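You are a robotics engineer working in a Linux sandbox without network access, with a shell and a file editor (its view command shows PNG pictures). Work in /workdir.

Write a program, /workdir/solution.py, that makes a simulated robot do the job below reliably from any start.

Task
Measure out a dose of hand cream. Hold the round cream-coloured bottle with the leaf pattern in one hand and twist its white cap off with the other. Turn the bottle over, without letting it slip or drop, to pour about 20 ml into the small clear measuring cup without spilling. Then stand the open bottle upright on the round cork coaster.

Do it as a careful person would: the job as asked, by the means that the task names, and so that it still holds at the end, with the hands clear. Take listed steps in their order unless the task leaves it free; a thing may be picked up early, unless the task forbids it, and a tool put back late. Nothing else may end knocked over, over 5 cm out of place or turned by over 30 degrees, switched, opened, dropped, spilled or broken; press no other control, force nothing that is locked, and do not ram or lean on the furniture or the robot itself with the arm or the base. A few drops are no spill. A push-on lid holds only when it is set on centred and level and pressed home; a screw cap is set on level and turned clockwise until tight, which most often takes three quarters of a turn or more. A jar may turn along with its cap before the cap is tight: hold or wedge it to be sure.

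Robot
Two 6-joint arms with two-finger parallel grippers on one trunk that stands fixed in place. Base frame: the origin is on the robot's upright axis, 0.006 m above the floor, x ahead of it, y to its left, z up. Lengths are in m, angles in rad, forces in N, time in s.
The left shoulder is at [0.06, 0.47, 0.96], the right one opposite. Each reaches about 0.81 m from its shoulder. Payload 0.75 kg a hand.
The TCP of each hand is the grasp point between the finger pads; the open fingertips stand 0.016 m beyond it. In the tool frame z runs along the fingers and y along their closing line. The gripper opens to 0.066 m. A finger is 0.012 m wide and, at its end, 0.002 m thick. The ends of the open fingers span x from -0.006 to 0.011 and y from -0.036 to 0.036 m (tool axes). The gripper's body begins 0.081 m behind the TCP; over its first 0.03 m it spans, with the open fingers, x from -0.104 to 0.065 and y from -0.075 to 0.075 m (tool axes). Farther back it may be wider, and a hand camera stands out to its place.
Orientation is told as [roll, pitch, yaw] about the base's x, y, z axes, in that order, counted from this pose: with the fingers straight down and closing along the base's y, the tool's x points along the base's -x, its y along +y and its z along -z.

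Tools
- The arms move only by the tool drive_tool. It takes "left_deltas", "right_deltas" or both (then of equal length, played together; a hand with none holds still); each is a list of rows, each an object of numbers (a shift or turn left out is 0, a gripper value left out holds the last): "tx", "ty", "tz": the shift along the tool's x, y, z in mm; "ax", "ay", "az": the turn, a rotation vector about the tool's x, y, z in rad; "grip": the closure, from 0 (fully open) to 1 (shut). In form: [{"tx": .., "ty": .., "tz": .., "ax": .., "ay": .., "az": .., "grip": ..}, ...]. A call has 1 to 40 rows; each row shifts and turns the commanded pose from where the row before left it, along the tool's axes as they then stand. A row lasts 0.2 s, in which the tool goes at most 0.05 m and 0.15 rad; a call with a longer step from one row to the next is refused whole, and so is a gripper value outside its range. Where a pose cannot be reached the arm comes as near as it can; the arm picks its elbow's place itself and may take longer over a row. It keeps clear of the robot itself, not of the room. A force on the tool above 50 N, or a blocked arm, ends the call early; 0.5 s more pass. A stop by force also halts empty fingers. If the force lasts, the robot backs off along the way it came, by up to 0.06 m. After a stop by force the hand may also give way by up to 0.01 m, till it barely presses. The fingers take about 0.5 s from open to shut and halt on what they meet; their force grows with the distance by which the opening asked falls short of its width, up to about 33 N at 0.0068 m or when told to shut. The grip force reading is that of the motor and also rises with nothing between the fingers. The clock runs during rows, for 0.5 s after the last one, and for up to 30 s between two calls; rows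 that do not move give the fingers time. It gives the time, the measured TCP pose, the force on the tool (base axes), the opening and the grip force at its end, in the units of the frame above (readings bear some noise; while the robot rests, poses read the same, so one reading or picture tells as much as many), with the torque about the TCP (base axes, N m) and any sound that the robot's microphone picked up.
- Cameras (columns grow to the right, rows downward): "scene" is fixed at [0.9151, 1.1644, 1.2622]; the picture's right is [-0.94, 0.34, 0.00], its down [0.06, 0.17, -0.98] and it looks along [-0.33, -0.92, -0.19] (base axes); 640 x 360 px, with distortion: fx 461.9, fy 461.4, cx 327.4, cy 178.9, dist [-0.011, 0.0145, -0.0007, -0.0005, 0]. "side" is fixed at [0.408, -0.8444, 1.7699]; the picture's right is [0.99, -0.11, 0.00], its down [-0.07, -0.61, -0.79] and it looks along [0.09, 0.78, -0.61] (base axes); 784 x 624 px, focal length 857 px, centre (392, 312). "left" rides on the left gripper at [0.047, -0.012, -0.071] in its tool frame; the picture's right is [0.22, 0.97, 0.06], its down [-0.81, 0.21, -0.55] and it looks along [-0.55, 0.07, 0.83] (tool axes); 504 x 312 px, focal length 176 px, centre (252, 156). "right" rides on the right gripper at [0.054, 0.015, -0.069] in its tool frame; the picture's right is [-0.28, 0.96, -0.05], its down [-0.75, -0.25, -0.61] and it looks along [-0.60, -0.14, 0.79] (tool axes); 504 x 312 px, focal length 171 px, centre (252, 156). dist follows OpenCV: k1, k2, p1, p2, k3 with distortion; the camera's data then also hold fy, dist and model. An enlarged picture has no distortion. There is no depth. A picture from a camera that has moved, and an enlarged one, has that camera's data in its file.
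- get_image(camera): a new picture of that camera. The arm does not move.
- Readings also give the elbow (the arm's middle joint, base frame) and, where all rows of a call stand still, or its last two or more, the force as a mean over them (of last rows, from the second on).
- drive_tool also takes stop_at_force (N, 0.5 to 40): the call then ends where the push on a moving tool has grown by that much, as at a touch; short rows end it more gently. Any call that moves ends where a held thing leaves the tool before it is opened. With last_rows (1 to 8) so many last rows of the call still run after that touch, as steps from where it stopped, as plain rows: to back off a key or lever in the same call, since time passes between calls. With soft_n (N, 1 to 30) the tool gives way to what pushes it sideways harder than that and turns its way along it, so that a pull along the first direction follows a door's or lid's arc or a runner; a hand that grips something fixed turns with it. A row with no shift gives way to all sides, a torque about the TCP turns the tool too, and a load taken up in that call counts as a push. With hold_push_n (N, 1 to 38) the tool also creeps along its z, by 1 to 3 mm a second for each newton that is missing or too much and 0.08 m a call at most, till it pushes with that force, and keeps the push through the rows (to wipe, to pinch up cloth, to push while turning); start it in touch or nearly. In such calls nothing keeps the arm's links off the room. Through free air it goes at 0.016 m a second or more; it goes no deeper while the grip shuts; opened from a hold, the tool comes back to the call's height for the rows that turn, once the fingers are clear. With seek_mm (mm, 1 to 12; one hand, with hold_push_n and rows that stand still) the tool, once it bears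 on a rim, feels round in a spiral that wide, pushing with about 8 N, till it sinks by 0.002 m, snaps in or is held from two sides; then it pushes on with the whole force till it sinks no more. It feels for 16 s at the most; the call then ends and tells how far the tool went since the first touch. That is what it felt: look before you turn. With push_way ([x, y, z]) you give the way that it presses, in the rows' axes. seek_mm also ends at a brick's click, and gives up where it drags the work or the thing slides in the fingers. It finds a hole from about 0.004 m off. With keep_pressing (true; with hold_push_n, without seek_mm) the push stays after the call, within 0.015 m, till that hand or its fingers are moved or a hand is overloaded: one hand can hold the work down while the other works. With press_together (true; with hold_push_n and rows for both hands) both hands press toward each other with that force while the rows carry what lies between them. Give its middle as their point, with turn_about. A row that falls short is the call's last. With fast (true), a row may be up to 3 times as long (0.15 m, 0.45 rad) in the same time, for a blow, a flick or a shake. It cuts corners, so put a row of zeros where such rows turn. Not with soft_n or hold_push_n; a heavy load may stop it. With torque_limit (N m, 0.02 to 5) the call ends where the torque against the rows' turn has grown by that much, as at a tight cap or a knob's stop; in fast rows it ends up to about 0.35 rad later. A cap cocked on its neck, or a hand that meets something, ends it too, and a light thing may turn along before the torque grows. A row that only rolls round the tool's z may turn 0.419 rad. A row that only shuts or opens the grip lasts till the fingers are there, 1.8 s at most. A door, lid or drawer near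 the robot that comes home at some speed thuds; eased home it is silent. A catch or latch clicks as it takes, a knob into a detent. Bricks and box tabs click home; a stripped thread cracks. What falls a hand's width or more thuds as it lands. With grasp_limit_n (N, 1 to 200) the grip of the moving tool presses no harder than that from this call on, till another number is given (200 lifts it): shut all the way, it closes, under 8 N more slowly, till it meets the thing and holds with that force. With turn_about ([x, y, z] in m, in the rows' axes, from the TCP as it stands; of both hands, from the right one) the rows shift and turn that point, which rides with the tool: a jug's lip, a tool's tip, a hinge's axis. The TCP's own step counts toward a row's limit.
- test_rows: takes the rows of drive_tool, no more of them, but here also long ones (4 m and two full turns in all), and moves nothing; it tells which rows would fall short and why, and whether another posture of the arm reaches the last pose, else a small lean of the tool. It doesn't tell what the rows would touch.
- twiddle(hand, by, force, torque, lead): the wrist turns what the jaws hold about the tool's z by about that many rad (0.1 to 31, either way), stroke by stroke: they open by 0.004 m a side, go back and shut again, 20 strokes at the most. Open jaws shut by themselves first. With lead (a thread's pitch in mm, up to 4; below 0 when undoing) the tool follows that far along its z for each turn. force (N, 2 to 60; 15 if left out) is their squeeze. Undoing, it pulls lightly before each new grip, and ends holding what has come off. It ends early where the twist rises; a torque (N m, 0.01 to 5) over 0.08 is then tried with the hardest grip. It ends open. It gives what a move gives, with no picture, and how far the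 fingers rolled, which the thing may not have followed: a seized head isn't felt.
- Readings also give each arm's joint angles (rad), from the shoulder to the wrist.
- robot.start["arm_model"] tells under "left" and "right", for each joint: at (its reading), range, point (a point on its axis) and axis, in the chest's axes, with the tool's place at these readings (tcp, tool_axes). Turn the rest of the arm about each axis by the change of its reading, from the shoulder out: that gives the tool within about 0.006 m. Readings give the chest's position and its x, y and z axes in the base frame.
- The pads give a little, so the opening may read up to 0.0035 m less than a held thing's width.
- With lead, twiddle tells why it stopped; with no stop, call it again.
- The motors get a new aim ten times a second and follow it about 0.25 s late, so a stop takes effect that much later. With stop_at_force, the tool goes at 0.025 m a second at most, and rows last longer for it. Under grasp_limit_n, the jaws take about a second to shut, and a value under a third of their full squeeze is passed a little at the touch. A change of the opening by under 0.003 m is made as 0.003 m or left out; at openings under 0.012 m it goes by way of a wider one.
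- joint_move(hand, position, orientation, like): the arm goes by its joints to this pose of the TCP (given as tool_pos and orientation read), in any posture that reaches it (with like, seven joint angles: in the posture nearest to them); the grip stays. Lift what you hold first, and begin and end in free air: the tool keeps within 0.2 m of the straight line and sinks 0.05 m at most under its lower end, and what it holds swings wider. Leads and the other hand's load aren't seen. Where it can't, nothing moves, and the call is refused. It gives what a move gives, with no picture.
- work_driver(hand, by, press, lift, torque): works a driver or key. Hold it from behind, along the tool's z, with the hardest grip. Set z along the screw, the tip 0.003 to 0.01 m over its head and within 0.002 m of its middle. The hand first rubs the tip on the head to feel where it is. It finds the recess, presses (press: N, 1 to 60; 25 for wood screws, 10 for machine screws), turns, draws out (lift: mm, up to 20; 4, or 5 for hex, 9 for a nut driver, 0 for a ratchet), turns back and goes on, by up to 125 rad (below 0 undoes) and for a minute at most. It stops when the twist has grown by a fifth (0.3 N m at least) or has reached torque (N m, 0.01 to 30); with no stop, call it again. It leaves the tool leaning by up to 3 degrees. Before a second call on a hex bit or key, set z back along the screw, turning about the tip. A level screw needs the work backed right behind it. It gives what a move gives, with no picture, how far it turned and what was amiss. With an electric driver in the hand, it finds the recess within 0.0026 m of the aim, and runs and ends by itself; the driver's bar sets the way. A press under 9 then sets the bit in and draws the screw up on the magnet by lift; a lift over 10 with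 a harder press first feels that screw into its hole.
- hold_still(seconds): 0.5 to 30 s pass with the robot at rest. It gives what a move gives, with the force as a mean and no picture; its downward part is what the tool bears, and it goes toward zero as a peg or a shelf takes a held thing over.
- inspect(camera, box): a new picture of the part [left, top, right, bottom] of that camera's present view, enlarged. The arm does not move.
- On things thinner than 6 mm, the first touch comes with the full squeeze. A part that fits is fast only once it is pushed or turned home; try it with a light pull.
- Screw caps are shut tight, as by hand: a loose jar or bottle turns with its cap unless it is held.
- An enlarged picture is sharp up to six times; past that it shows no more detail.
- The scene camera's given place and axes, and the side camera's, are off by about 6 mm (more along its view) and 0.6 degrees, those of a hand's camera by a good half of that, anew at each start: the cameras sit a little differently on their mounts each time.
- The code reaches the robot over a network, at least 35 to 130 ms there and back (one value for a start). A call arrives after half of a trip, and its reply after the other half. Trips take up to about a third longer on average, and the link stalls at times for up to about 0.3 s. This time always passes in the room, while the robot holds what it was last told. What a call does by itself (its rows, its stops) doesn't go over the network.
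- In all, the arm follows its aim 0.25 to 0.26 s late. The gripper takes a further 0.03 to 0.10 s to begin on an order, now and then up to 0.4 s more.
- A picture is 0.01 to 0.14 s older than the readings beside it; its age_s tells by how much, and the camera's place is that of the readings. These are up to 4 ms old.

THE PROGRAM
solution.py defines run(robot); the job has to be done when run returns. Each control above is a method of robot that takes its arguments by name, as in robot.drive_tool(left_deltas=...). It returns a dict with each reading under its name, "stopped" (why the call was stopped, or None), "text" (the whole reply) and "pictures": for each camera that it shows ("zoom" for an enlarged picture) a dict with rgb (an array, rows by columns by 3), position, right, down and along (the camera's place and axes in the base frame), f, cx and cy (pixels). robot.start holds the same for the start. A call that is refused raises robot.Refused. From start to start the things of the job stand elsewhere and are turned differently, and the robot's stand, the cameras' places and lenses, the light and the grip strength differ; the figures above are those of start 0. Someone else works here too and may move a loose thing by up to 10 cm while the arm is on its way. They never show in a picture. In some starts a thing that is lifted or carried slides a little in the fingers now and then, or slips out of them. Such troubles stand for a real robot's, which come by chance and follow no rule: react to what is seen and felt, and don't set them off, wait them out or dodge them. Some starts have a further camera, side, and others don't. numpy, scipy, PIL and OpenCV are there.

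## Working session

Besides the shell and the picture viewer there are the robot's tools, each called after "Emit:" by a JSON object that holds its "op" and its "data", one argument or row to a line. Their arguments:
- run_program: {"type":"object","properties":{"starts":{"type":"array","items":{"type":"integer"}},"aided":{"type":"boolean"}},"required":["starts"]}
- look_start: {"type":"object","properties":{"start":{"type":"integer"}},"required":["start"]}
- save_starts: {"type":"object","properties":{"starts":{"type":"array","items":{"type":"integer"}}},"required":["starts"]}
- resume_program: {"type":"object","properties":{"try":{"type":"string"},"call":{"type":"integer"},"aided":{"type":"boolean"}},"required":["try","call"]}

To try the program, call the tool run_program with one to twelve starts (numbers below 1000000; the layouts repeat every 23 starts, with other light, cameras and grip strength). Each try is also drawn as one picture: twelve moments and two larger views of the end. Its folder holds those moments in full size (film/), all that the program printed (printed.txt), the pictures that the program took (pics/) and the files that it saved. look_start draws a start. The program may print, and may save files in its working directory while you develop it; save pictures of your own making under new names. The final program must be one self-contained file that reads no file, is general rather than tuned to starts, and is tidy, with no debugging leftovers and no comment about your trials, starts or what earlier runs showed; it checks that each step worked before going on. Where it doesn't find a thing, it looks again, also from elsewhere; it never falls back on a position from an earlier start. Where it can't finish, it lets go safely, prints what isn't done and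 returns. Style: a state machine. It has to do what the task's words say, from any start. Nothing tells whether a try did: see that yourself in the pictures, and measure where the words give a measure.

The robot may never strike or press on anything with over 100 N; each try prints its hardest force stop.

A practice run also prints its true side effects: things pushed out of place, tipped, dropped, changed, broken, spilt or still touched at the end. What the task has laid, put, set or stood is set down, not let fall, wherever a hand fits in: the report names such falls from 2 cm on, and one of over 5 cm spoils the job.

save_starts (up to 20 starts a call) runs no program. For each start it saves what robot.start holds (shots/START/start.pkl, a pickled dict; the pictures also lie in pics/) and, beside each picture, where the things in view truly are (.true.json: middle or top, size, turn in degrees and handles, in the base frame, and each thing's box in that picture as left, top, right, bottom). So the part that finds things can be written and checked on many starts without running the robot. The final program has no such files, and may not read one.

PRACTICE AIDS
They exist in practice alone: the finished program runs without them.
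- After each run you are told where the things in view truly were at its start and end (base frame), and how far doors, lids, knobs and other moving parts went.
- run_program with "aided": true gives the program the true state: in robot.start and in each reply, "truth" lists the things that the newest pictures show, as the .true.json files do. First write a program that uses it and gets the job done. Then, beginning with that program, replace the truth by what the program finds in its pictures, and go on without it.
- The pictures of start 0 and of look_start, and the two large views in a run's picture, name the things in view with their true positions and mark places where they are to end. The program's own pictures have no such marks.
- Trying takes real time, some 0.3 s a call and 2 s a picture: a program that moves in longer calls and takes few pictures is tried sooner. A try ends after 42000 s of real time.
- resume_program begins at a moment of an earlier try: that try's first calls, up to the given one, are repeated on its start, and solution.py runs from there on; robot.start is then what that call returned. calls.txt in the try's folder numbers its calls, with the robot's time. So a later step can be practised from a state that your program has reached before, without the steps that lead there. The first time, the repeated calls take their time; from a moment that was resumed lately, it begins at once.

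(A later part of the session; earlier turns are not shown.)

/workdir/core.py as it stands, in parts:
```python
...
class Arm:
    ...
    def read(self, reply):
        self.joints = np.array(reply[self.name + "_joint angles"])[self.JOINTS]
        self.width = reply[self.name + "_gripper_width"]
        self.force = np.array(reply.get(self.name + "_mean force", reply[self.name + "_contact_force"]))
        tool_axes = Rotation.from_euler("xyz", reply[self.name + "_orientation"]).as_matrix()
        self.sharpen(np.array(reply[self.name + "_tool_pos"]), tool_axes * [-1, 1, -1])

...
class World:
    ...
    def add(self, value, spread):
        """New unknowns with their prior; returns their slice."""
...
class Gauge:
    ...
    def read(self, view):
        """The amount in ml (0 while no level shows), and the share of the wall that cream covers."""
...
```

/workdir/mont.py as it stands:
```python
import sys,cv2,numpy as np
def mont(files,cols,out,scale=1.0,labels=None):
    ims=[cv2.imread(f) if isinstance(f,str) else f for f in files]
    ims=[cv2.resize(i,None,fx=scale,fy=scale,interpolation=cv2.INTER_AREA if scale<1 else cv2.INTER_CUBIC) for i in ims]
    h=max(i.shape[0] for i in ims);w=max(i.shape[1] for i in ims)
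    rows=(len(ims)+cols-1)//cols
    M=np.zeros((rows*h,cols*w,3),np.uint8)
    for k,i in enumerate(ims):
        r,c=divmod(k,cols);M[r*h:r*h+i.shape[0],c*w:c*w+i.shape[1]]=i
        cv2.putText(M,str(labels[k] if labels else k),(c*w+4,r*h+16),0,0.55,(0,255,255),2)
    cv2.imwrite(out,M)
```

```bash
cd /workdir && sed -n 1300,1730p core.py
```

```text
            apart = norm(swept[:, None, :3] - in_the_way[:, :3]) - swept[:, 3:] - in_the_way[:, 3]
            if apart.min() > 0.04 and board.clears(swept) and things.gap(swept, ("bottle", "cup")) > 0.03:
                return spot, stance[3]
        raise Trouble("there is no bare spot for the cap")

    def put_down(self):
        rig, turner = self.rig, self.turner
        spot, pitch = self.parking()

        def goal(height):
            return np.array([0, 0, 0.017]), spot + UP * (height + 0.015 * np.cos(pitch)), None, None

        turner.travel(rig.stance_for(turner.name, goal(0.05), pitch, 0))
        rig.settle(turner.name, goal(0.014), 0.006, tries=2)
        rig.settle(turner.name, goal(0), 0.004, tries=2)
        rig.grip(turner.name, self.AJAR)
        rig.go(turner.name, turner.backed(turner.arm.stance(), 0.05), speed=0.06)
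        self.things.places["cap"] = self.world.standing(spot, 0.01)
        rig.grip(turner.name, 0)


# ---------------------------------------------------------------------------- pouring

DOSE_ML = 20.0


class Pourer:
    """Rolls the bottle over about its mouth, watching the level with the same hand's camera."""
    SAFE_TILT, FIRST_TILT, LAST_TILT = 58 * DEG, 100 * DEG, 145 * DEG
    # What still arrives after the picture that ends a pour: the neck's content, and some more flow.
    AFTERFLOW_ML, AFTERFLOW_S = 3.7, 0.45

    def __init__(self, hand):
        self.hand, self.name = hand, hand.name
        self.rig, self.world, self.things = hand.rig, hand.world, hand.things
        self.pitch = None
        self.tilt = self.FIRST_TILT  # kept just short of where cream runs freely
        self.pours = 0

    def plan(self):
        """Chooses the pitch of the fingers. Returns whether the cup is in reach."""
        for self.pitch in np.array([19, 15, 10]) * DEG:
            stances = self.peeking(), self.stance(self.SAFE_TILT), self.stance(120 * DEG)
            if all(map(self.hand.reaches, stances)):
                return True
        return False

    def hold(self):
        ready = self.hand.arm.loaded and self.hand.pitch == FLAT
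        return self.hand.hold() if ready else planned_hold(FLAT)

    def goal(self, tilt):
        """The mouth over the cup, high enough for the bottle's foot and for a view of the level."""
        foot, axis = self.hold()
        height = max(0.108, OPENED.height * np.cos(tilt) + 0.06)
        return foot + axis * OPENED.height, self.things.foot("cup") + UP * height, None, None

    def stance(self, tilt):
        goal, axis = self.goal(tilt), self.hold()[1]

        def axes(pitch, roll):
            return self.rig.tool_at(self.name, np.r_[goal[1], pitch, roll])[1]

        pitch = 2 * self.pitch + np.arcsin(axes(self.pitch, 0)[2, 2])
        rolls = -SIDE[self.name] * np.arange(30, 171, 20) * DEG
        roll = np.interp(tilt, [angle(axes(pitch, roll) @ axis, UP) for roll in rolls], rolls)
        return self.rig.stance_for(self.name, goal, pitch, roll)

    def peeking(self):
        """The stance at which the camera looks down into the cup, past the half-tilted bottle."""
        (eye, axes), (foot, axis) = self.world.mounts[self.name], self.hold()
        for aside in np.arange(0.75, 1.2, 0.02):
            sight = axes @ unit(np.array([aside * SIDE[self.name], -0.3, 1]))
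            if abs(unit(np.cross(sight, axis)) @ (foot - eye)) > OPENED.radius + 0.014:
                break
        goal = eye + 0.2 * sight, self.things.foot("cup") + UP * CUP.height / 2, None, None
        return self.rig.stance_for(self.name, goal, self.pitch + 10 * DEG, -SIDE[self.name] * 58 * DEG)

    def gauge(self):
        """The amount in the cup, and the share of its wall that cream covers."""
        cup, bottle = self.things.foot("cup"), self.world.pose(self.things.places["bottle"])[:2]
        shape = PartlyHidden(Rim(CUP), OPENED, bottle)
        points = CUP.outline(self.rig.lens(self.name).eye, cup + 0.005 * UP, UP)[0]
        points = np.vstack([points[points[:, 2] > cup[2] + 0.03], cup + 0.1 * UP])
        for _ in range(3):
            view = self.rig.zoom(self.name, points, 0.005)
            match = view and view.fit(shape, *view.search(shape, cup, UP, 0.008), 0.01)
            if match and match.holds(0.2, share=0.45) and view.apart(match.foot, cup) < 0.012:
                return Gauge(view, match.foot, bottle).read(view)
        raise Moved("cup")

    def measure(self):
        """The amount in the cup, from a clear view with the cream at rest."""
        self.hand.travel(self.peeking())
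        if not self.things.confirm("cup", self.name):
            raise Moved("cup")
        return self.gauge()[0]

    def line_up(self):
        """Brings the mouth of the half-tilted bottle over the cup."""
        self.hand.travel(self.stance(self.SAFE_TILT))
        if not self.hand.check_hold(looks=3):
            raise Trouble("the bottle is not seen in the hand")
        self.rig.settle(self.name, self.goal(self.SAFE_TILT), 0.006, tries=2)

    def cut_off(self, dip=()):
        """Rolls the bottle back briskly, after a row at each tilt of a dip, and lets its lip drain."""
        now = angle(self.world.pose(self.things.places["bottle"])[1], UP)
        lag, last = self.hand.arm.aim - self.stance(now), np.r_[now, dip][-1]
        back = np.linspace(last, self.SAFE_TILT, int(abs(last - self.SAFE_TILT) / 0.33) + 2)[1:]
        way = [self.stance(tilt) + lag for tilt in dip]
        way += [self.stance(tilt) + lag + [0, 0, 0.022, 0, 0] for tilt in back]
        self.rig.drive(self.name, way + way[-1:] * 3, fast=True)

    def tilt_on(self, degrees):
        self.tilt += degrees * DEG
        if self.tilt > self.LAST_TILT:
            raise Trouble("too little cream comes out")
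        return self.stance(self.tilt)

    def dose(self):
        """Pours, measures and tops up till the cup holds the dose. Returns the amount."""
        amount = self.measure()
        while amount < DOSE_ML - 2:
            if amount < 0.4 * DOSE_ML and self.pours < 3:
                amount = self.pour()
            elif amount:
                amount = self.top_up(amount)
            else:
                raise Trouble("no cream shows in the cup")
        return amount

    def pour(self):
        """Pours the dose in one stream. Returns the amount in the cup."""
        self.line_up()
        try:
            self.let_flow(self.start_flow())
        finally:
            self.cut_off()
            self.tilt = max(self.tilt - 2 * DEG, self.FIRST_TILT)
        self.pours += 1
        return self.measure()

    def start_flow(self):
        """Tilts on slowly till cream runs. Returns the time that a picture takes.

        Pictures carry no clock, but each step is 0.7 s of motion and two such trips to the robot.
        """
        times, covers, running = [], [], False
        while not running:
            self.rig.go(self.name, self.tilt_on(0.9), spin=0.7)
            amount, covered = self.gauge()
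            times.append(self.rig.time)
            covers.append(covered)
            running = amount > 0 or covered > np.median(covers) + 0.025
        trips = np.r_[0.13, (np.diff(times) - 0.7) / 2]
        return max(trips[trips < np.median(trips) + 0.06].mean(), 0.05)

    def let_flow(self, trip):
        """Returns when what is still to come will make up the dose, or if no level shows."""
        clock = tilted = seen = self.rig.time
        readings = []
        while clock < seen + (1 if readings else 4):
            amount, clock = self.gauge()[0], clock + trip
            if not amount:
                continue
            readings, seen = [r for r in readings if r[0] > clock - 1.1] + [(clock, amount)], clock
            times, amounts = np.transpose(readings)
            rate = stats.theilslopes(amounts, times)[0] if len(readings) > 2 else 5
            if amount + self.AFTERFLOW_ML + self.AFTERFLOW_S * np.clip(rate, 2, 16) >= DOSE_ML:
                return
            if rate < 1 and clock > tilted + 2:
                self.rig.go(self.name, self.tilt_on(1.5))
                clock = tilted = seen = self.rig.time

    def top_up(self, amount):
        """Dips the mouth for a moment, and suits the next dip to what came. Returns the new amount."""
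        self.line_up()
        try:
            self.rig.go(self.name, self.stance(self.FIRST_TILT - 4 * DEG), spin=0.7)
            self.gauge()
        except Trouble:
            self.cut_off()
            raise
        self.cut_off([*np.linspace(self.FIRST_TILT, self.tilt, 3)] + [self.tilt] * 4)
        added = self.measure() - amount
        wanted = min(DOSE_ML - amount - added, 4)
        self.tilt_on(np.clip(0.4 * (wanted - added), -2, 1.2))
        return amount + added


# ---------------------------------------------------------------------------- the state machine

class Job:
    """Each state does a step, checks it and returns the next state."""
    KINDS = ("bottle", "cup", "coaster")
    MOST_SETBACKS = 7
    # How far aside the hands look, how far out they reach, and their pitch and roll in degrees.
    VANTAGES = ((0, 0.3, 60, 0), (0.3, 0.3, 60, 0), (-0.3, 0.3, 60, 0),
                (0.15, 0.42, 30, 100), (-0.15, 0.42, 30, 100))

    def __init__(self, robot):
        self.rig = Rig(robot)
        self.things = Things(self.rig)
        self.hands = {name: Hand(name, self.rig, self.things) for name in HANDS}
        self.pourers = {name: Pourer(hand) for name, hand in self.hands.items()}
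        self.board = None
        self.uncapper = None  # set while the cap is in a hand
        self.opened = self.poured = self.stood = False
        self.setbacks = 0

    def run(self):
        state = self.start
        while state:
            state = self.attempt(state)

    def attempt(self, state):
        """Runs a state and returns the next one, which after a setback is to recover or to give up."""
        try:
            return state()
        except (Trouble, self.rig.robot.Refused) as trouble:
            print(f"{state.__name__}: {trouble!r}")
            self.setbacks += 1
            return self.recover if self.setbacks <= self.MOST_SETBACKS else self.give_up

    @property
    def holder(self):
        return next((hand for hand in self.hands.values() if hand.arm.loaded), None)

    def free_hands(self):
        busy = self.holder, self.uncapper and self.uncapper.turner
        return [hand for hand in self.hands.values() if hand not in busy]

    def search(self):
        """Finds the things whose places are not known, looking from one vantage after another."""
        for aside, out, pitch, roll in self.VANTAGES:
            missing = [kind for kind in self.KINDS if kind not in self.things.places]
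            if not missing:
                return
            for hand in self.free_hands():
                hand.travel(hand.lookout(CENTRE + [0.1, aside, 0], out, 0.3, pitch, SIDE[hand.name] * roll))
            cameras = self.rig.fixed_cameras + [hand.name for hand in self.free_hands()]
            views = [self.rig.view(camera) for camera in cameras]
            if all([self.things.find(kind, views) for kind in missing]):
                return
        raise Trouble("not found: " + ", ".join(set(self.KINDS) - set(self.things.places)))

    def useful_grasps(self):
        """The hands and pitches of grasp with which the next step can be done, the best first."""
        cup, coaster = self.things.foot("cup"), self.things.foot("coaster")
        if self.poured:
            hands = sorted(self.hands.values(), key=lambda hand: hand.arm.distance(coaster))
            return [(hand, pitch) for pitch in GRASP_PITCHES for hand in hands if hand.serves(pitch, coaster)]
        bottle = np.r_[self.things.foot("bottle")[:2], cup[2]]
        hands = sorted(self.hands.values(), key=lambda hand: (
            hand.arm.distance(cup) - hand.serves(FLAT, bottle) - hand.serves(FLAT, coaster)))
        return [(hand, FLAT) for hand in hands if self.pourers[hand.name].plan()]

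    def suits(self, hand, pitch, spot):
        """Whether a grasp can stand the bottle on a spot, or take it from there, with room to spare."""
        if not (0.42 < hand.arm.distance(spot) < 0.74 and hand.serves(pitch, spot, 0.025)):
            return False
        return self.board.clears(hand.swept(hand.lookout(spot), hand.upright(planned_hold(pitch), spot)))

    def bare_spots(self):
        """Free places on the sideboard where the holding hand can stand the bottle."""
        return (spot for margin in (0.045, 0.03, 0.015) for spot in self.board.spots(margin, CENTRE)
                if self.things.distance(spot, ("cup", "coaster", "cap")) > 0.1
                and self.suits(self.holder, self.holder.pitch, spot))

    def set_aside(self, spot=None):
        """Stands the bottle on a given spot, else on a bare one, else where it was taken from."""
        spot = next(self.bare_spots(), self.holder.origin) if spot is None else spot
        self.hands[OTHER[self.holder.name]].watch(spot)
        self.holder.hover(spot)
        self.holder.set_down(np.r_[spot[:2], self.rig.world.table])

    def clear_hands(self):
        """Notes what the hands have lost, and takes both up and away from the things."""
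        if self.holder and self.holder.arm.slipped:
            self.holder.note_slip()
        if self.uncapper and not 0.01 < self.uncapper.turner.arm.width < 0.04:
            self.uncapper = None
        for hand in self.free_hands():
            if hand.arm.distance(hand.arm.stance()) > 0.33 or hand.arm.width < 0.06:
                hand.withdraw()
        for hand in self.hands.values():
            if hand is not self.holder:
                hand.watch(CENTRE)
        if self.holder:
            self.holder.stand_by()

    # The states

    def start(self):
        for hand in self.hands.values():
            self.rig.jump(hand.name, hand.lookout(CENTRE + [0.1, 0, 0]))
            if hand.arm.width < 0.06:
                self.rig.grip(hand.name, 0)
            self.rig.calibrate_fingers(hand.name)
        return self.survey

    def survey(self):
        """Finds the things, and calibrates the arms by looking at them from several stances."""
        rig, things = self.rig, self.things
        self.search()
        views = []

        def look(camera):
            views.append(rig.view(camera))
            return sum(things.observe(camera, kind) for kind in self.KINDS)

        for camera in rig.fixed_cameras:
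            look(camera)
        middle = np.mean([things.foot(kind) for kind in self.KINDS], 0)
        for name, hand in self.hands.items():
            seen = look(name)
            for stance in (hand.lookout(middle, 0.42, 0.24, 30, SIDE[name] * 100),
                           hand.lookout(CENTRE, 0.58, 0.25, 30, SIDE[name] * 165),
                           hand.lookout(things.foot("bottle"), 0.32, 0.23, 50)):
                hand.travel(stance)
                seen += look(name)
            if seen < 3:
                raise Trouble(f"the {name} hand's camera does not find the things")
        for view in views:
            view.eye, view.axes, _ = rig.world.camera(view.camera, view.moment)
        self.board = Board(views, rig.world.table, things.foot("bottle"))
        return self.decide

    def decide(self):
        if not self.board:
            return self.survey
        if self.uncapper:
            return self.park_cap
        if not self.holder:
            return self.pick_up
        if not self.holder.holds_well() or (self.holder, self.holder.pitch) not in self.useful_grasps():
            return self.hand_over
        return self.stand if self.poured else self.pour if self.opened else self.uncap

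    def pick_up(self):
        foot = self.things.foot("bottle")
        others = [(hand, pitch) for pitch in GRASP_PITCHES for hand in self.hands.values()]
        for hand, pitch in self.useful_grasps() + others:
            if hand.serves(pitch, foot):
                self.hands[OTHER[hand.name]].watch(foot)
                hand.pick_up(pitch)
                return self.decide
        raise Trouble("no hand can get at the bottle")

    def hand_over(self):
        """Stands the bottle where it can be taken in the way that the next step needs."""
        grasps = self.useful_grasps()
        for spot in self.bare_spots():
            if any(self.suits(hand, pitch, spot) for hand, pitch in grasps):
                self.set_aside(spot)
                return self.decide
        raise Trouble("there is no way to get the bottle to where it is needed")

    def uncap(self):
        uncapper = Uncapper(self.holder, self.hands[OTHER[self.holder.name]], self.board)
        uncapper.turner.watch(CENTRE)
        uncapper.present()
        if uncapper.twist_off():
            self.uncapper = uncapper
        self.opened, self.things.shapes["bottle"] = True, OPENED
        self.rig.go(uncapper.turner.name, uncapper.turner.backed(uncapper.turner.arm.stance(), 0.08))
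        return self.decide

    def park_cap(self):
        self.uncapper.turner.watch(CENTRE)
        if self.holder:
            self.holder.stand_by()
        if self.uncapper.turner.arm.width < 0.01:
            raise Slipped("cap")
        self.uncapper.put_down()
        self.uncapper = None
        return self.decide

    def pour(self):
        pourer = self.pourers[self.holder.name]
        self.hands[OTHER[pourer.name]].watch(self.things.foot("cup"))
        print(f"The cup holds {pourer.dose():.1f} ml.")
        self.poured = True
        return self.decide

    def stand(self):
        holder, things = self.holder, self.things
        watcher = OTHER[holder.name]
        self.hands[watcher].watch(things.foot("coaster"))
        if not things.confirm("coaster", watcher):
            raise Moved("coaster")
        holder.hover(things.foot("coaster"))
        if not things.confirm("coaster", watcher, looks=2):
            raise Moved("coaster")
        holder.set_down(things.foot("coaster") + UP * COASTER.height)
        return self.check

    def check(self):
        for kind in ("bottle", "coaster"):
            if not self.things.confirm(kind, "left", looks=2):
                raise Moved(kind)
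        self.stood = norm((self.things.foot("bottle") - self.things.foot("coaster"))[:2]) < 0.015
        return None if self.stood else self.decide

    def recover(self):
        """Gets empty hands clear, and finds anew whatever is not where it was."""
        self.clear_hands()
        for kind in self.KINDS:
            place = self.things.places.get(kind)
            if place and not place.hand and not self.things.confirm(kind, "left"):
                del self.things.places[kind]
        self.search()
        return self.check if self.poured and not self.holder else self.decide

    def give_up(self):
        """Sets down what the hands hold, and tells what is left undone."""
        self.attempt(self.clear_hands)
        if self.uncapper:
            self.attempt(self.park_cap)
        if self.holder:
            self.attempt(self.set_aside)
        self.attempt(self.clear_hands)
        steps = {"taking the cap off": self.opened, "pouring the dose": self.poured,
                 "standing the bottle on the coaster": self.stood}
        print("Not done: " + ", ".join(step for step, done in steps.items() if not done) + ".")
        return None


def run(robot):
    Job(robot).run()
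```

```bash
cd /workdir && python - <<'E'
import ast,re
src=open('core.py').read()
t=ast.parse(src)
names=set()
for n in ast.walk(t):
    if isinstance(n,(ast.FunctionDef,ast.ClassDef)): names.add(n.name)
    if isinstance(n,ast.Name) and isinstance(n.ctx,ast.Store): names.add(n.id)
    if isinstance(n,ast.Attribute) and isinstance(n.ctx,ast.Store): names.add(n.attr)
print([n for n in sorted(names) if len(re.findall(r'\b'+re.escape(n)+r'\b',src))<2])
# unused locals / args
for f in ast.walk(t):
    if isinstance(f,ast.FunctionDef):
        st={n.id for n in ast.walk(f) if isinstance(n,ast.Name) and isinstance(n.ctx,ast.Store)}|{a.arg for a in f.args.args}
        ld={n.id for n in ast.walk(f) if isinstance(n,ast.Name) and isinstance(n.ctx,ast.Load)}
        u=st-ld-{'_','self'}
        if u: print(f.name,u)
E
cp core.py solution.py; grep -n "truth\|open(" solution.py
```

```text
[]
outline {'axis'}
```

Emit:
{"op": "run_program", "data": {
  "starts": [1012,1013,1014,1015,1016,1017,1018,1019,1020,1021,1022,1023]
}}

```text
start 1012: the program ran to its end; ended at 207 s after 194 calls; force stops 0; side effects: none; picture: runs/033_start1012/film.png
truly, at the start (base frame, m): hand cream bottle middle [0.597, -0.02, 0.958], turned -32.0 degrees; measuring cup middle [0.708, -0.122, 0.902], turned 44.0 degrees; cork coaster middle [0.661, 0.239, 0.877], turned -142.0 degrees; lid middle [0.597, -0.02, 1.038], turned -32.0 degrees
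truly, at the end (base frame, m): hand cream bottle middle [0.663, 0.236, 0.963], turned -6.0 degrees; measuring cup middle [0.708, -0.122, 0.902], turned 44.0 degrees; cork coaster middle [0.662, 0.236, 0.877], turned -142.0 degrees
truly, parts that move: third sideboard drawer slides from 0 (shut) to 288 (open) mm: 0 at the start, 0 to 0 on the way, 0 at the end; second sideboard drawer slides from 0 (shut) to 288 (open) mm: 0 at the start, 0 to 0 on the way, 0 at the end; first sideboard drawer slides from 0 (shut) to 288 (open) mm: 0 at the start, 0 to 0 on the way, 0 at the end
The cup holds 22.7 ml.

start 1013: the program ran to its end; ended at 200 s after 205 calls; force stops 0; side effects: none; picture: runs/033_start1013/film.png
truly, at the start (base frame, m): hand cream bottle middle [0.473, -0.033, 0.962], turned -23.0 degrees; measuring cup middle [0.62, -0.16, 0.906], turned 147.0 degrees; cork coaster middle [0.703, 0.116, 0.88], turned 76.0 degrees; lid middle [0.473, -0.033, 1.041], turned -23.0 degrees
truly, at the end (base frame, m): hand cream bottle middle [0.704, 0.114, 0.967], turned -12.0 degrees; measuring cup middle [0.62, -0.16, 0.906], turned 147.0 degrees; cork coaster middle [0.703, 0.116, 0.88], turned 76.0 degrees; lid middle [0.443, 0.157, 0.886], turned 170.0 degrees; rechargeable lantern middle [0.443, 0.626, 0.993], turned -34.0 degrees; lantern switch middle [0.415, 0.585, 0.913], turned to -7.0 degrees (shut -7.0, open 7.0)
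truly, parts that move: second sideboard drawer slides from 0 (shut) to 288 (open) mm: 0 at the start, 0 to 0 on the way, 0 at the end; third sideboard drawer slides from 0 (shut) to 288 (open) mm: 0 at the start, 0 to 0 on the way, 0 at the end; first sideboard drawer slides from 0 (shut) to 288 (open) mm: 0 at the start, 0 to 0 on the way, 0 at the end; lantern switch turns from -7 (shut) to 7 (open) degrees: -7 at the start, -7 to -7 on the way, -7 at the end; radio volume knob turns from 0 (shut) to 270 (open) degrees: 0 at the start, 0 to 0 on the way, 0 at the end
The cup holds 21.7 ml.

start 1014: the program ran to its end; ended at 188 s after 173 calls; force stops 0; side effects: none; picture: runs/033_start1014/film.png
truly, at the start (base frame, m): hand cream bottle middle [0.463, -0.482, 0.963], turned 91.0 degrees; measuring cup middle [0.756, -0.508, 0.906], turned 55.0 degrees; cork coaster middle [0.558, -0.392, 0.881], turned -101.0 degrees; lid middle [0.463, -0.482, 1.042], turned 91.0 degrees; rechargeable lantern middle [0.484, 0.249, 0.994], turned -40.0 degrees; lantern switch middle [0.452, 0.211, 0.914], turned to -7.0 degrees (shut -7.0, open 7.0)
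truly, at the end (base frame, m): hand cream bottle middle [0.561, -0.392, 0.967], turned 101.0 degrees; measuring cup middle [0.756, -0.508, 0.906], turned 55.0 degrees; cork coaster middle [0.56, -0.391, 0.881], turned -101.0 degrees; rechargeable lantern middle [0.484, 0.249, 0.994], turned -40.0 degrees
truly, parts that move: lantern switch turns from -7 (shut) to 7 (open) degrees: -7 at the start, -7 to -7 on the way, -7 at the end; second sideboard drawer slides from 0 (shut) to 288 (open) mm: 0 at the start, 0 to 0 on the way, 0 at the end; third sideboard drawer slides from 0 (shut) to 288 (open) mm: 0 at the start, 0 to 0 on the way, 0 at the end; first sideboard drawer slides from 0 (shut) to 288 (open) mm: 0 at the start, 0 to 0 on the way, 0 at the end
The cup holds 21.8 ml.

start 1015: the program ran to its end; ended at 191 s after 218 calls; force stops 0; side effects: none; picture: runs/033_start1015/film.png
truly, at the start (base frame, m): hand cream bottle middle [0.527, 0.127, 0.97], turned 58.0 degrees; measuring cup middle [0.628, -0.15, 0.913], turned -161.0 degrees; cork coaster middle [0.742, 0.139, 0.888], turned -1.0 degrees; lid middle [0.527, 0.127, 1.049], turned 58.0 degrees
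truly, at the end (base frame, m): hand cream bottle middle [0.742, 0.136, 0.974], turned 66.0 degrees; measuring cup middle [0.628, -0.15, 0.913], turned -161.0 degrees; cork coaster middle [0.742, 0.139, 0.888], turned -1.0 degrees; lid middle [0.436, 0.163, 0.894], turned -120.0 degrees
truly, parts that move: second sideboard drawer slides from 0 (shut) to 288 (open) mm: 0 at the start, 0 to 0 on the way, 0 at the end; third sideboard drawer slides from 0 (shut) to 288 (open) mm: 0 at the start, 0 to 0 on the way, 0 at the end; first sideboard drawer slides from 0 (shut) to 288 (open) mm: 0 at the start, 0 to 0 on the way, 0 at the end
The cup holds 20.7 ml.

start 1016: the program ran to its end; ended at 202 s after 211 calls; force stops 0; side effects: none; picture: runs/033_start1016/film.png
truly, at the start (base frame, m): hand cream bottle middle [0.589, -0.041, 0.963], turned -74.0 degrees; measuring cup middle [0.602, -0.164, 0.907], turned -97.0 degrees; cork coaster middle [0.665, 0.179, 0.881], turned 38.0 degrees; lid middle [0.589, -0.041, 1.042], turned -74.0 degrees
truly, at the end (base frame, m): hand cream bottle middle [0.666, 0.179, 0.968], turned -41.0 degrees; measuring cup middle [0.602, -0.164, 0.907], turned -97.0 degrees; cork coaster middle [0.666, 0.179, 0.881], turned 38.0 degrees; rechargeable lantern middle [0.478, 0.581, 0.994], turned -127.0 degrees; lid middle [0.435, 0.166, 0.887], turned 117.0 degrees
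truly, parts that move: second sideboard drawer slides from 0 (shut) to 288 (open) mm: 0 at the start, 0 to 0 on the way, 0 at the end; third sideboard drawer slides from 0 (shut) to 288 (open) mm: 0 at the start, 0 to 0 on the way, 0 at the end; first sideboard drawer slides from 0 (shut) to 288 (open) mm: 0 at the start, 0 to 0 on the way, 0 at the end
The cup holds 20.1 ml.
pick_up: Trouble('out of reach')

start 1017: the program ran to its end; ended at 174 s after 189 calls; force stops 0; side effects: none; picture: runs/033_start1017/film.png
truly, at the start (base frame, m): hand cream bottle middle [0.625, -0.26, 0.963], turned 53.0 degrees; measuring cup middle [0.757, -0.367, 0.907], turned -131.0 degrees; cork coaster middle [0.602, -0.125, 0.881], turned 111.0 degrees; rechargeable lantern middle [0.522, 0.377, 0.994], turned -100.0 degrees; lantern switch middle [0.474, 0.386, 0.914], turned to -7.0 degrees (shut -7.0, open 7.0); lid middle [0.625, -0.26, 1.042], turned 53.0 degrees
truly, at the end (base frame, m): hand cream bottle middle [0.604, -0.124, 0.968], turned 65.0 degrees; measuring cup middle [0.757, -0.367, 0.907], turned -131.0 degrees; cork coaster middle [0.605, -0.125, 0.881], turned 111.0 degrees; lid middle [0.437, 0.16, 0.887], turned -98.0 degrees; rechargeable lantern middle [0.522, 0.377, 0.994], turned -100.0 degrees; lantern switch middle [0.474, 0.386, 0.914], turned to -7.0 degrees (shut -7.0, open 7.0)
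truly, parts that move: lantern switch turns from -7 (shut) to 7 (open) degrees: -7 at the start, -7 to -7 on the way, -7 at the end; second sideboard drawer slides from 0 (shut) to 288 (open) mm: 0 at the start, 0 to 0 on the way, 0 at the end; third sideboard drawer slides from 0 (shut) to 288 (open) mm: 0 at the start, 0 to 0 on the way, 0 at the end
The cup holds 19.5 ml.

start 1018: the simulator could not run this start; take another

start 1019: the program ran to its end; ended at 177 s after 190 calls; force stops 0; side effects: none; picture: runs/033_start1019/film.png
truly, at the start (base frame, m): hand cream bottle middle [0.434, -0.044, 0.96], turned 22.0 degrees; measuring cup middle [0.741, -0.199, 0.903], turned 148.0 degrees; cork coaster middle [0.545, 0.021, 0.878], turned 15.0 degrees; lid middle [0.434, -0.044, 1.039], turned 22.0 degrees
truly, at the end (base frame, m): hand cream bottle middle [0.547, 0.02, 0.964], turned 19.0 degrees; measuring cup middle [0.741, -0.199, 0.903], turned 148.0 degrees; cork coaster middle [0.545, 0.021, 0.878], turned 15.0 degrees; lid middle [0.436, 0.159, 0.884], turned -156.0 degrees
truly, parts that move: second sideboard drawer slides from 0 (shut) to 288 (open) mm: 0 at the start, 0 to 0 on the way, 0 at the end; third sideboard drawer slides from 0 (shut) to 288 (open) mm: 0 at the start, 0 to 0 on the way, 0 at the end; lantern switch turns from -7 (shut) to 7 (open) degrees: -7 at the start, -7 to -7 on the way, -7 at the end; first sideboard drawer slides from 0 (shut) to 288 (open) mm: 0 at the start, 0 to 0 on the way, 0 at the end; radio volume knob turns from 0 (shut) to 270 (open) degrees: 0 at the start, 0 to 0 on the way, 0 at the end; radio tuning knob turns from 0 (shut) to 270 (open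) degrees: 0 at the start, 0 to 0 on the way, 0 at the end
The cup holds 19.9 ml.

start 1020: the program ran to its end; ended at 219 s after 196 calls; force stops 0; side effects: none; picture: runs/033_start1020/film.png
truly, at the start (base frame, m): hand cream bottle middle [0.616, 0.055, 0.958], turned -168.0 degrees; measuring cup middle [0.593, -0.271, 0.902], turned 9.0 degrees; cork coaster middle [0.577, 0.204, 0.877], turned 0.0 degrees; lantern switch middle [0.516, 0.661, 0.909], turned to -7.0 degrees (shut -7.0, open 7.0); rechargeable lantern middle [0.566, 0.66, 0.989], turned -91.0 degrees; lid middle [0.616, 0.055, 1.038], turned -168.0 degrees
truly, at the end (base frame, m): hand cream bottle middle [0.578, 0.201, 0.963], turned -151.0 degrees; measuring cup middle [0.593, -0.271, 0.902], turned 9.0 degrees; cork coaster middle [0.577, 0.204, 0.876], turned 0.0 degrees; lid middle [0.435, 0.16, 0.882], turned 21.0 degrees
truly, parts that move: lantern switch turns from -7 (shut) to 7 (open) degrees: -7 at the start, -7 to -7 on the way, -7 at the end; second sideboard drawer slides from 0 (shut) to 288 (open) mm: 0 at the start, 0 to 0 on the way, 0 at the end; third sideboard drawer slides from 0 (shut) to 288 (open) mm: 0 at the start, 0 to 0 on the way, 0 at the end; first sideboard drawer slides from 0 (shut) to 288 (open) mm: 0 at the start, 0 to 0 on the way, 0 at the end; radio volume knob turns from 0 (shut) to 270 (open) degrees: 0 at the start, 0 to 0 on the way, 0 at the end; radio tuning knob turns from 0 (shut) to 270 (open) degrees: 0 at the start, 0 to 0 on the way, 0 at the end
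The cup holds 20.6 ml.

start 1021: the program ran to its end; ended at 184 s after 183 calls; force stops 0; side effects: none; picture: runs/033_start1021/film.png
truly, at the start (base frame, m): hand cream bottle middle [0.488, 0.114, 0.96], turned 118.0 degrees; measuring cup middle [0.572, -0.043, 0.904], turned 96.0 degrees; cork coaster middle [0.685, 0.077, 0.879], turned -97.0 degrees; lantern switch middle [0.479, 0.644, 0.912], turned to -7.0 degrees (shut -7.0, open 7.0); rechargeable lantern middle [0.518, 0.615, 0.991], turned -126.0 degrees
truly, at the end (base frame, m): hand cream bottle middle [0.689, 0.081, 0.965], turned 127.0 degrees; measuring cup middle [0.572, -0.043, 0.904], turned 96.0 degrees; cork coaster middle [0.685, 0.077, 0.879], turned -97.0 degrees; lid middle [0.473, -0.241, 0.884], turned -113.0 degrees
truly, parts that move: lantern switch turns from -7 (shut) to 7 (open) degrees: -7 at the start, -7 to -7 on the way, -7 at the end; second sideboard drawer slides from 0 (shut) to 288 (open) mm: 0 at the start, 0 to 0 on the way, 0 at the end; third sideboard drawer slides from 0 (shut) to 288 (open) mm: 0 at the start, 0 to 0 on the way, 0 at the end; radio volume knob turns from 0 (shut) to 270 (open) degrees: 0 at the start, 0 to 0 on the way, 0 at the end
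The cup holds 18.3 ml.

start 1022: the program ran to its end; ended at 159 s after 212 calls; force stops 0; side effects: none; picture: runs/033_start1022/film.png
truly, at the start (base frame, m): hand cream bottle middle [0.613, -0.099, 0.955], turned 132.0 degrees; measuring cup middle [0.58, -0.368, 0.898], turned -69.0 degrees; cork coaster middle [0.521, 0.116, 0.873], turned 141.0 degrees; rechargeable lantern middle [0.523, 0.533, 0.986], turned -131.0 degrees; lantern switch middle [0.486, 0.565, 0.906], turned to -7.0 degrees (shut -7.0, open 7.0); lid middle [0.613, -0.099, 1.034], turned 132.0 degrees
truly, at the end (base frame, m): hand cream bottle middle [0.52, 0.117, 0.959], turned 150.0 degrees; measuring cup middle [0.58, -0.368, 0.898], turned -69.0 degrees; cork coaster middle [0.521, 0.117, 0.873], turned 141.0 degrees; lid middle [0.467, 0.215, 0.879], turned -43.0 degrees; rechargeable lantern middle [0.523, 0.533, 0.986], turned -131.0 degrees
truly, parts that move: lantern switch turns from -7 (shut) to 7 (open) degrees: -7 at the start, -7 to -7 on the way, -7 at the end; second sideboard drawer slides from 0 (shut) to 288 (open) mm: 0 at the start, 0 to 0 on the way, 0 at the end; third sideboard drawer slides from 0 (shut) to 288 (open) mm: 0 at the start, 0 to 0 on the way, 0 at the end; first sideboard drawer slides from 0 (shut) to 288 (open) mm: 0 at the start, 0 to 0 on the way, 0 at the end; radio volume knob turns from 0 (shut) to 270 (open) degrees: 0 at the start, 0 to 0 on the way, 0 at the end; radio tuning knob turns from 0 (shut) to 270 (open) degrees: 0 at the start, 0 to 0 on the way, 0 at the end
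The cup holds 18.6 ml.

start 1023: the program ran to its end; ended at 204 s after 195 calls; force stops 0; side effects: none; picture: runs/033_start1023/film.png
truly, at the start (base frame, m): hand cream bottle middle [0.636, -0.08, 0.972], turned -66.0 degrees; measuring cup middle [0.501, -0.127, 0.916], turned 151.0 degrees; cork coaster middle [0.701, 0.085, 0.891], turned -8.0 degrees; lid middle [0.636, -0.08, 1.052], turned -66.0 degrees
truly, at the end (base frame, m): hand cream bottle middle [0.702, 0.082, 0.977], turned -42.0 degrees; measuring cup middle [0.501, -0.127, 0.916], turned 151.0 degrees; cork coaster middle [0.701, 0.085, 0.891], turned -8.0 degrees; lid middle [0.399, -0.323, 0.896], turned 74.0 degrees
truly, parts that move: second sideboard drawer slides from 0 (shut) to 288 (open) mm: 0 at the start, 0 to 0 on the way, 0 at the end; third sideboard drawer slides from 0 (shut) to 288 (open) mm: 0 at the start, 0 to 0 on the way, 0 at the end
The cup holds 21.1 ml.
```

View /workdir/runs/033_start1012/film.png

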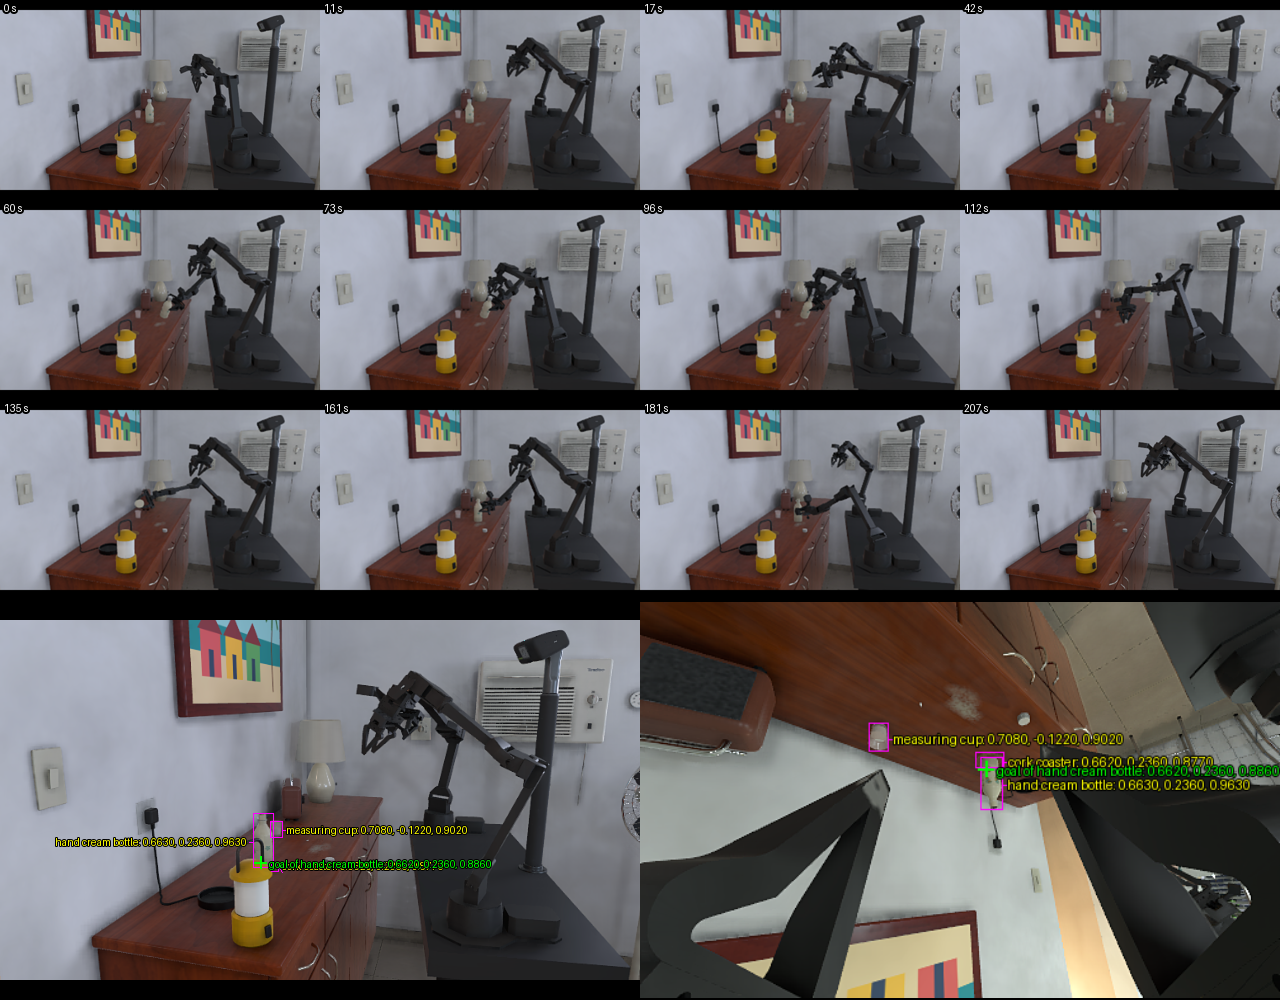

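View /workdir/runs/033_start1014/film.png

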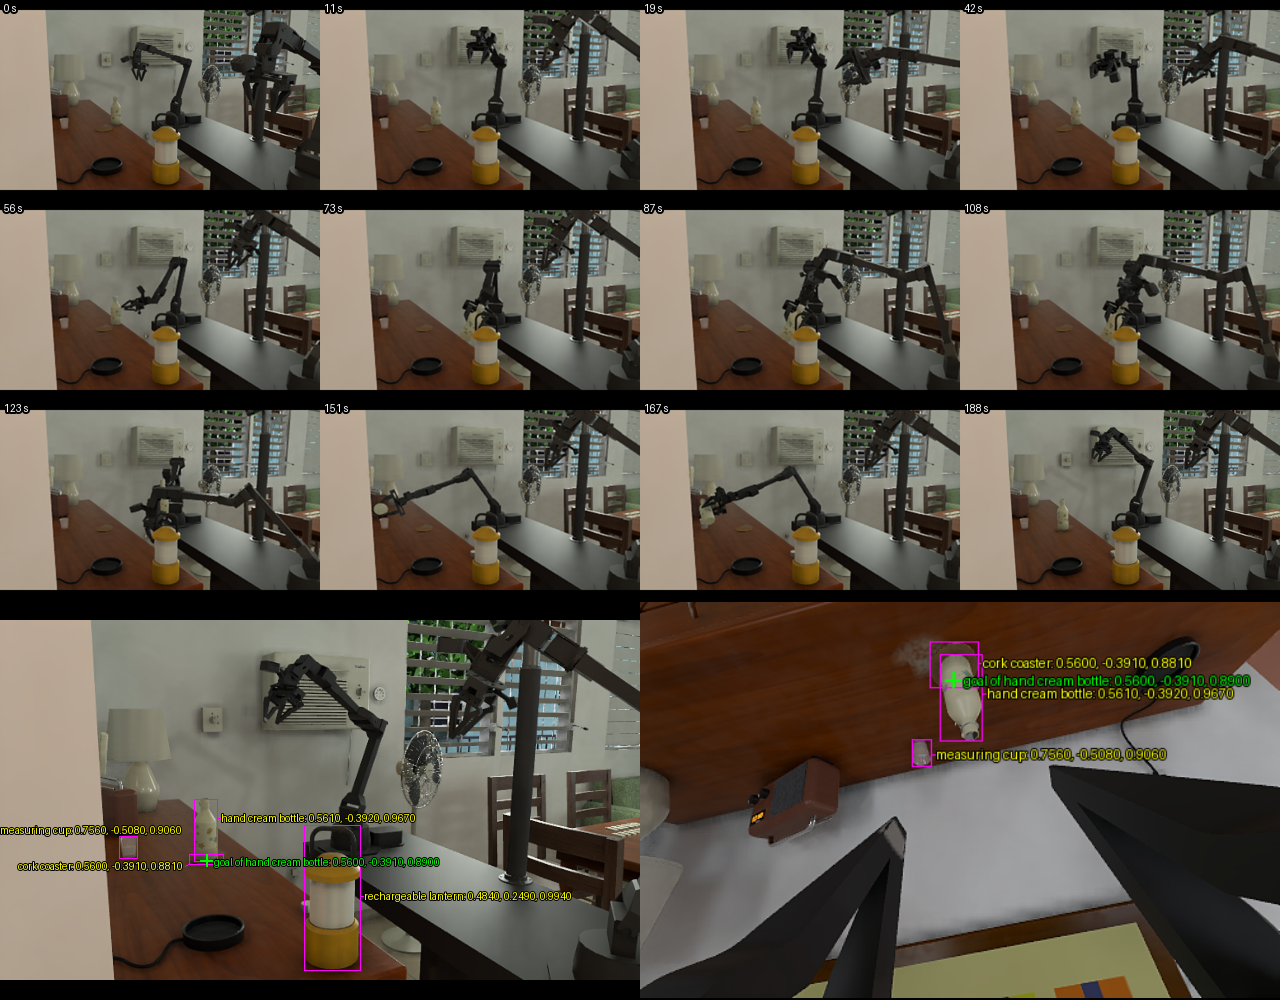

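```bash
cd /workdir && cat cl.py; grep -n "short by" runs/033_start1016/calls.txt | cut -c1-400 | head; ls runs/033_start1016 runs/033_start1016/film; head -c 600 runs/033_start1016/calls.txt
```

```text
import sys
L=[l.split() for l in open('runs/'+sys.argv[1]+'/calls.txt') if l[0].isdigit()];lo,hi=map(int,sys.argv[2:4])
print(*[f"{l[0]}{l[3][0]}{float(l[1])-float(p[1]):.1f}" for p,l in zip(L,L[1:]) if lo<=int(l[0])<=hi])
runs/033_start1016:
calls.txt
film
film.png
pics
printed.txt
solution.py

runs/033_start1016/film:
00_0s.png
01_15s.png
02_32s.png
03_49s.png
04_62s.png
05_84s.png
06_98s.png
07_120s.png
08_133s.png
09_158s.png
10_178s.png
11_202s.png
1 1.5 s joint_move
2 1.6 s inspect
3 1.7 s inspect
4 3.3 s joint_move
5 3.3 s inspect
6 3.4 s inspect
7 4.2 s drive_tool
8 4.9 s drive_tool
9 5.0 s get_image
10 5.0 s get_image
11 5.1 s get_image
12 5.2 s get_image
13 7.6 s inspect
14 9.3 s inspect
15 9.8 s inspect
16 9.9 s get_image
17 9.9 s inspect
18 10.0 s inspect
19 10.1 s inspect
20 10.2 s get_image
21 10.3 s inspect
22 10.4 s inspect
23 10.5 s inspect
24 10.6 s get_image
25 10.6 s inspect
26 10.8 s inspect
27 10.8 s inspect
28 14.8 s drive_tool
29 14.9 s get_image
30 14.9 s inspect
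31 15.0 s inspect
32 18.1 s drive_tool
33 18.1 s get_im
```

```bash
cd /workdir && python cl.py 033_start1016 155 211; ls runs/033_start1016/pics | grep png | tail -32 | tr '\n' ' '; cat sp.py; cat replay.py | head -60
```

```text
155i0.0 156d1.8 157d1.4 158i0.1 159i0.1 160d3.2 161i0.0 162i0.2 163d1.2 164d1.2 165d1.2 166d1.2 167d1.1 168d1.2 169d2.1 170d4.2 171d3.9 172d1.1 173d2.2 174d3.0 175j0.8 176i0.1 177i0.1 178i0.1 179i0.1 180i0.1 181i0.2 182i0.1 183d3.6 184i0.1 185d2.2 186i0.1 187d1.2 188i0.0 189d1.5 190d1.3 191d1.2 192d1.3 193d2.2 194i0.0 195d3.1 196i0.0 197i0.2 198i0.1 199i0.1 200d1.3 201d1.1 202d1.2 203d1.1 204d1.2 205d2.0 206d2.2 207d4.3 208i0.1 209i0.1 210i0.1 211i0.2
165_zoom.png 166_zoom.png 167_zoom.png 168_zoom.png 169_zoom.png 170_zoom.png 171_zoom.png 172_zoom.png 173_zoom.png 177_zoom.png 178_zoom.png 180_zoom.png 181_zoom.png 198_zoom.png 199_zoom.png 200_zoom.png 201_zoom.png 202_zoom.png 203_zoom.png 204_zoom.png 206_zoom.png 208_zoom.png 210_zoom.png 217_zoom.png 219_zoom.png 220_zoom.png 221_zoom.png 223_zoom.png 233_zoom.png 234_zoom.png 235_zoom.png 236_zoom.png import sys,glob,os,cv2
from mont import mont
d=sorted(glob.glob('runs/*'),key=os.path.getmtime)[-1] if sys.argv[1]=='-' else sorted(glob.glob('runs/'+sys.argv[1]+'*'))[0]
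cols=int(sys.argv[2]);w=min(784,1700//cols)
fs=[]
for a in sys.argv[3:]:
    lo,hi=(a.split('-')*2)[:2]
    for n in range(int(lo),int(hi)+1): fs+=sorted(glob.glob(f'{d}/pics/{n:03d}_*.png'))
ims=[cv2.imread(f) for f in fs];ims=[cv2.resize(i,None,fx=(k:=min(w/i.shape[1],w*.66/i.shape[0])),fy=k,interpolation=cv2.INTER_CUBIC) for i in ims]
mont(ims,cols,'v/a.png',labels=[os.path.basename(f)[:-4] for f in fs]);print(d,len(fs))
import pickle,json,glob,cv2,numpy as np,core,time
from core import *
np.set_printoptions(precision=3,suppress=True,linewidth=200)
def load(run,ck):
    job,n=pickle.load(open(glob.glob(f'runs/{run}/ck{ck}_*.pkl')[0],'rb'));return job
def view(job,run,n,cam):
    f=glob.glob(f'runs/{run}/pics/{n:03d}_*.json')[0];p=json.load(open(f));p['rgb']=cv2.imread(f[:-4]+'png')[...,::-1]
    rig=job.rig
    if cam in HANDS:
        (eye,axes),(m,ma)=picture_pose(p),rig.world.mounts[cam];arm=rig.arms[cam]
        tcp,ta=eye-axes@ma.T@m,axes@ma.T
        pitch=np.arctan2(-ta[2,2],ta[:,2]@arm.heading(tcp));r=arm.axes_at(np.r_[tcp,pitch,0]).T@ta
        arm.joints=arm.joints_at(np.r_[tcp,pitch,np.arctan2(r[1,0],r[0,0])])
        for _ in range(30):arm.sharpen(tcp,ta)
    return View(p,*rig.world.camera(cam)[:2],cam,rig.world.now())
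def draw(m):
    im=m.view.rgb[...,::-1].copy()
    for u in m.view.contour(m.shape,m.foot,m.axis)[1]: cv2.circle(im,tuple(np.round(u*8).astype(int)),9,(0,255,0),-1,cv2.LINE_AA,3)
    return im
```

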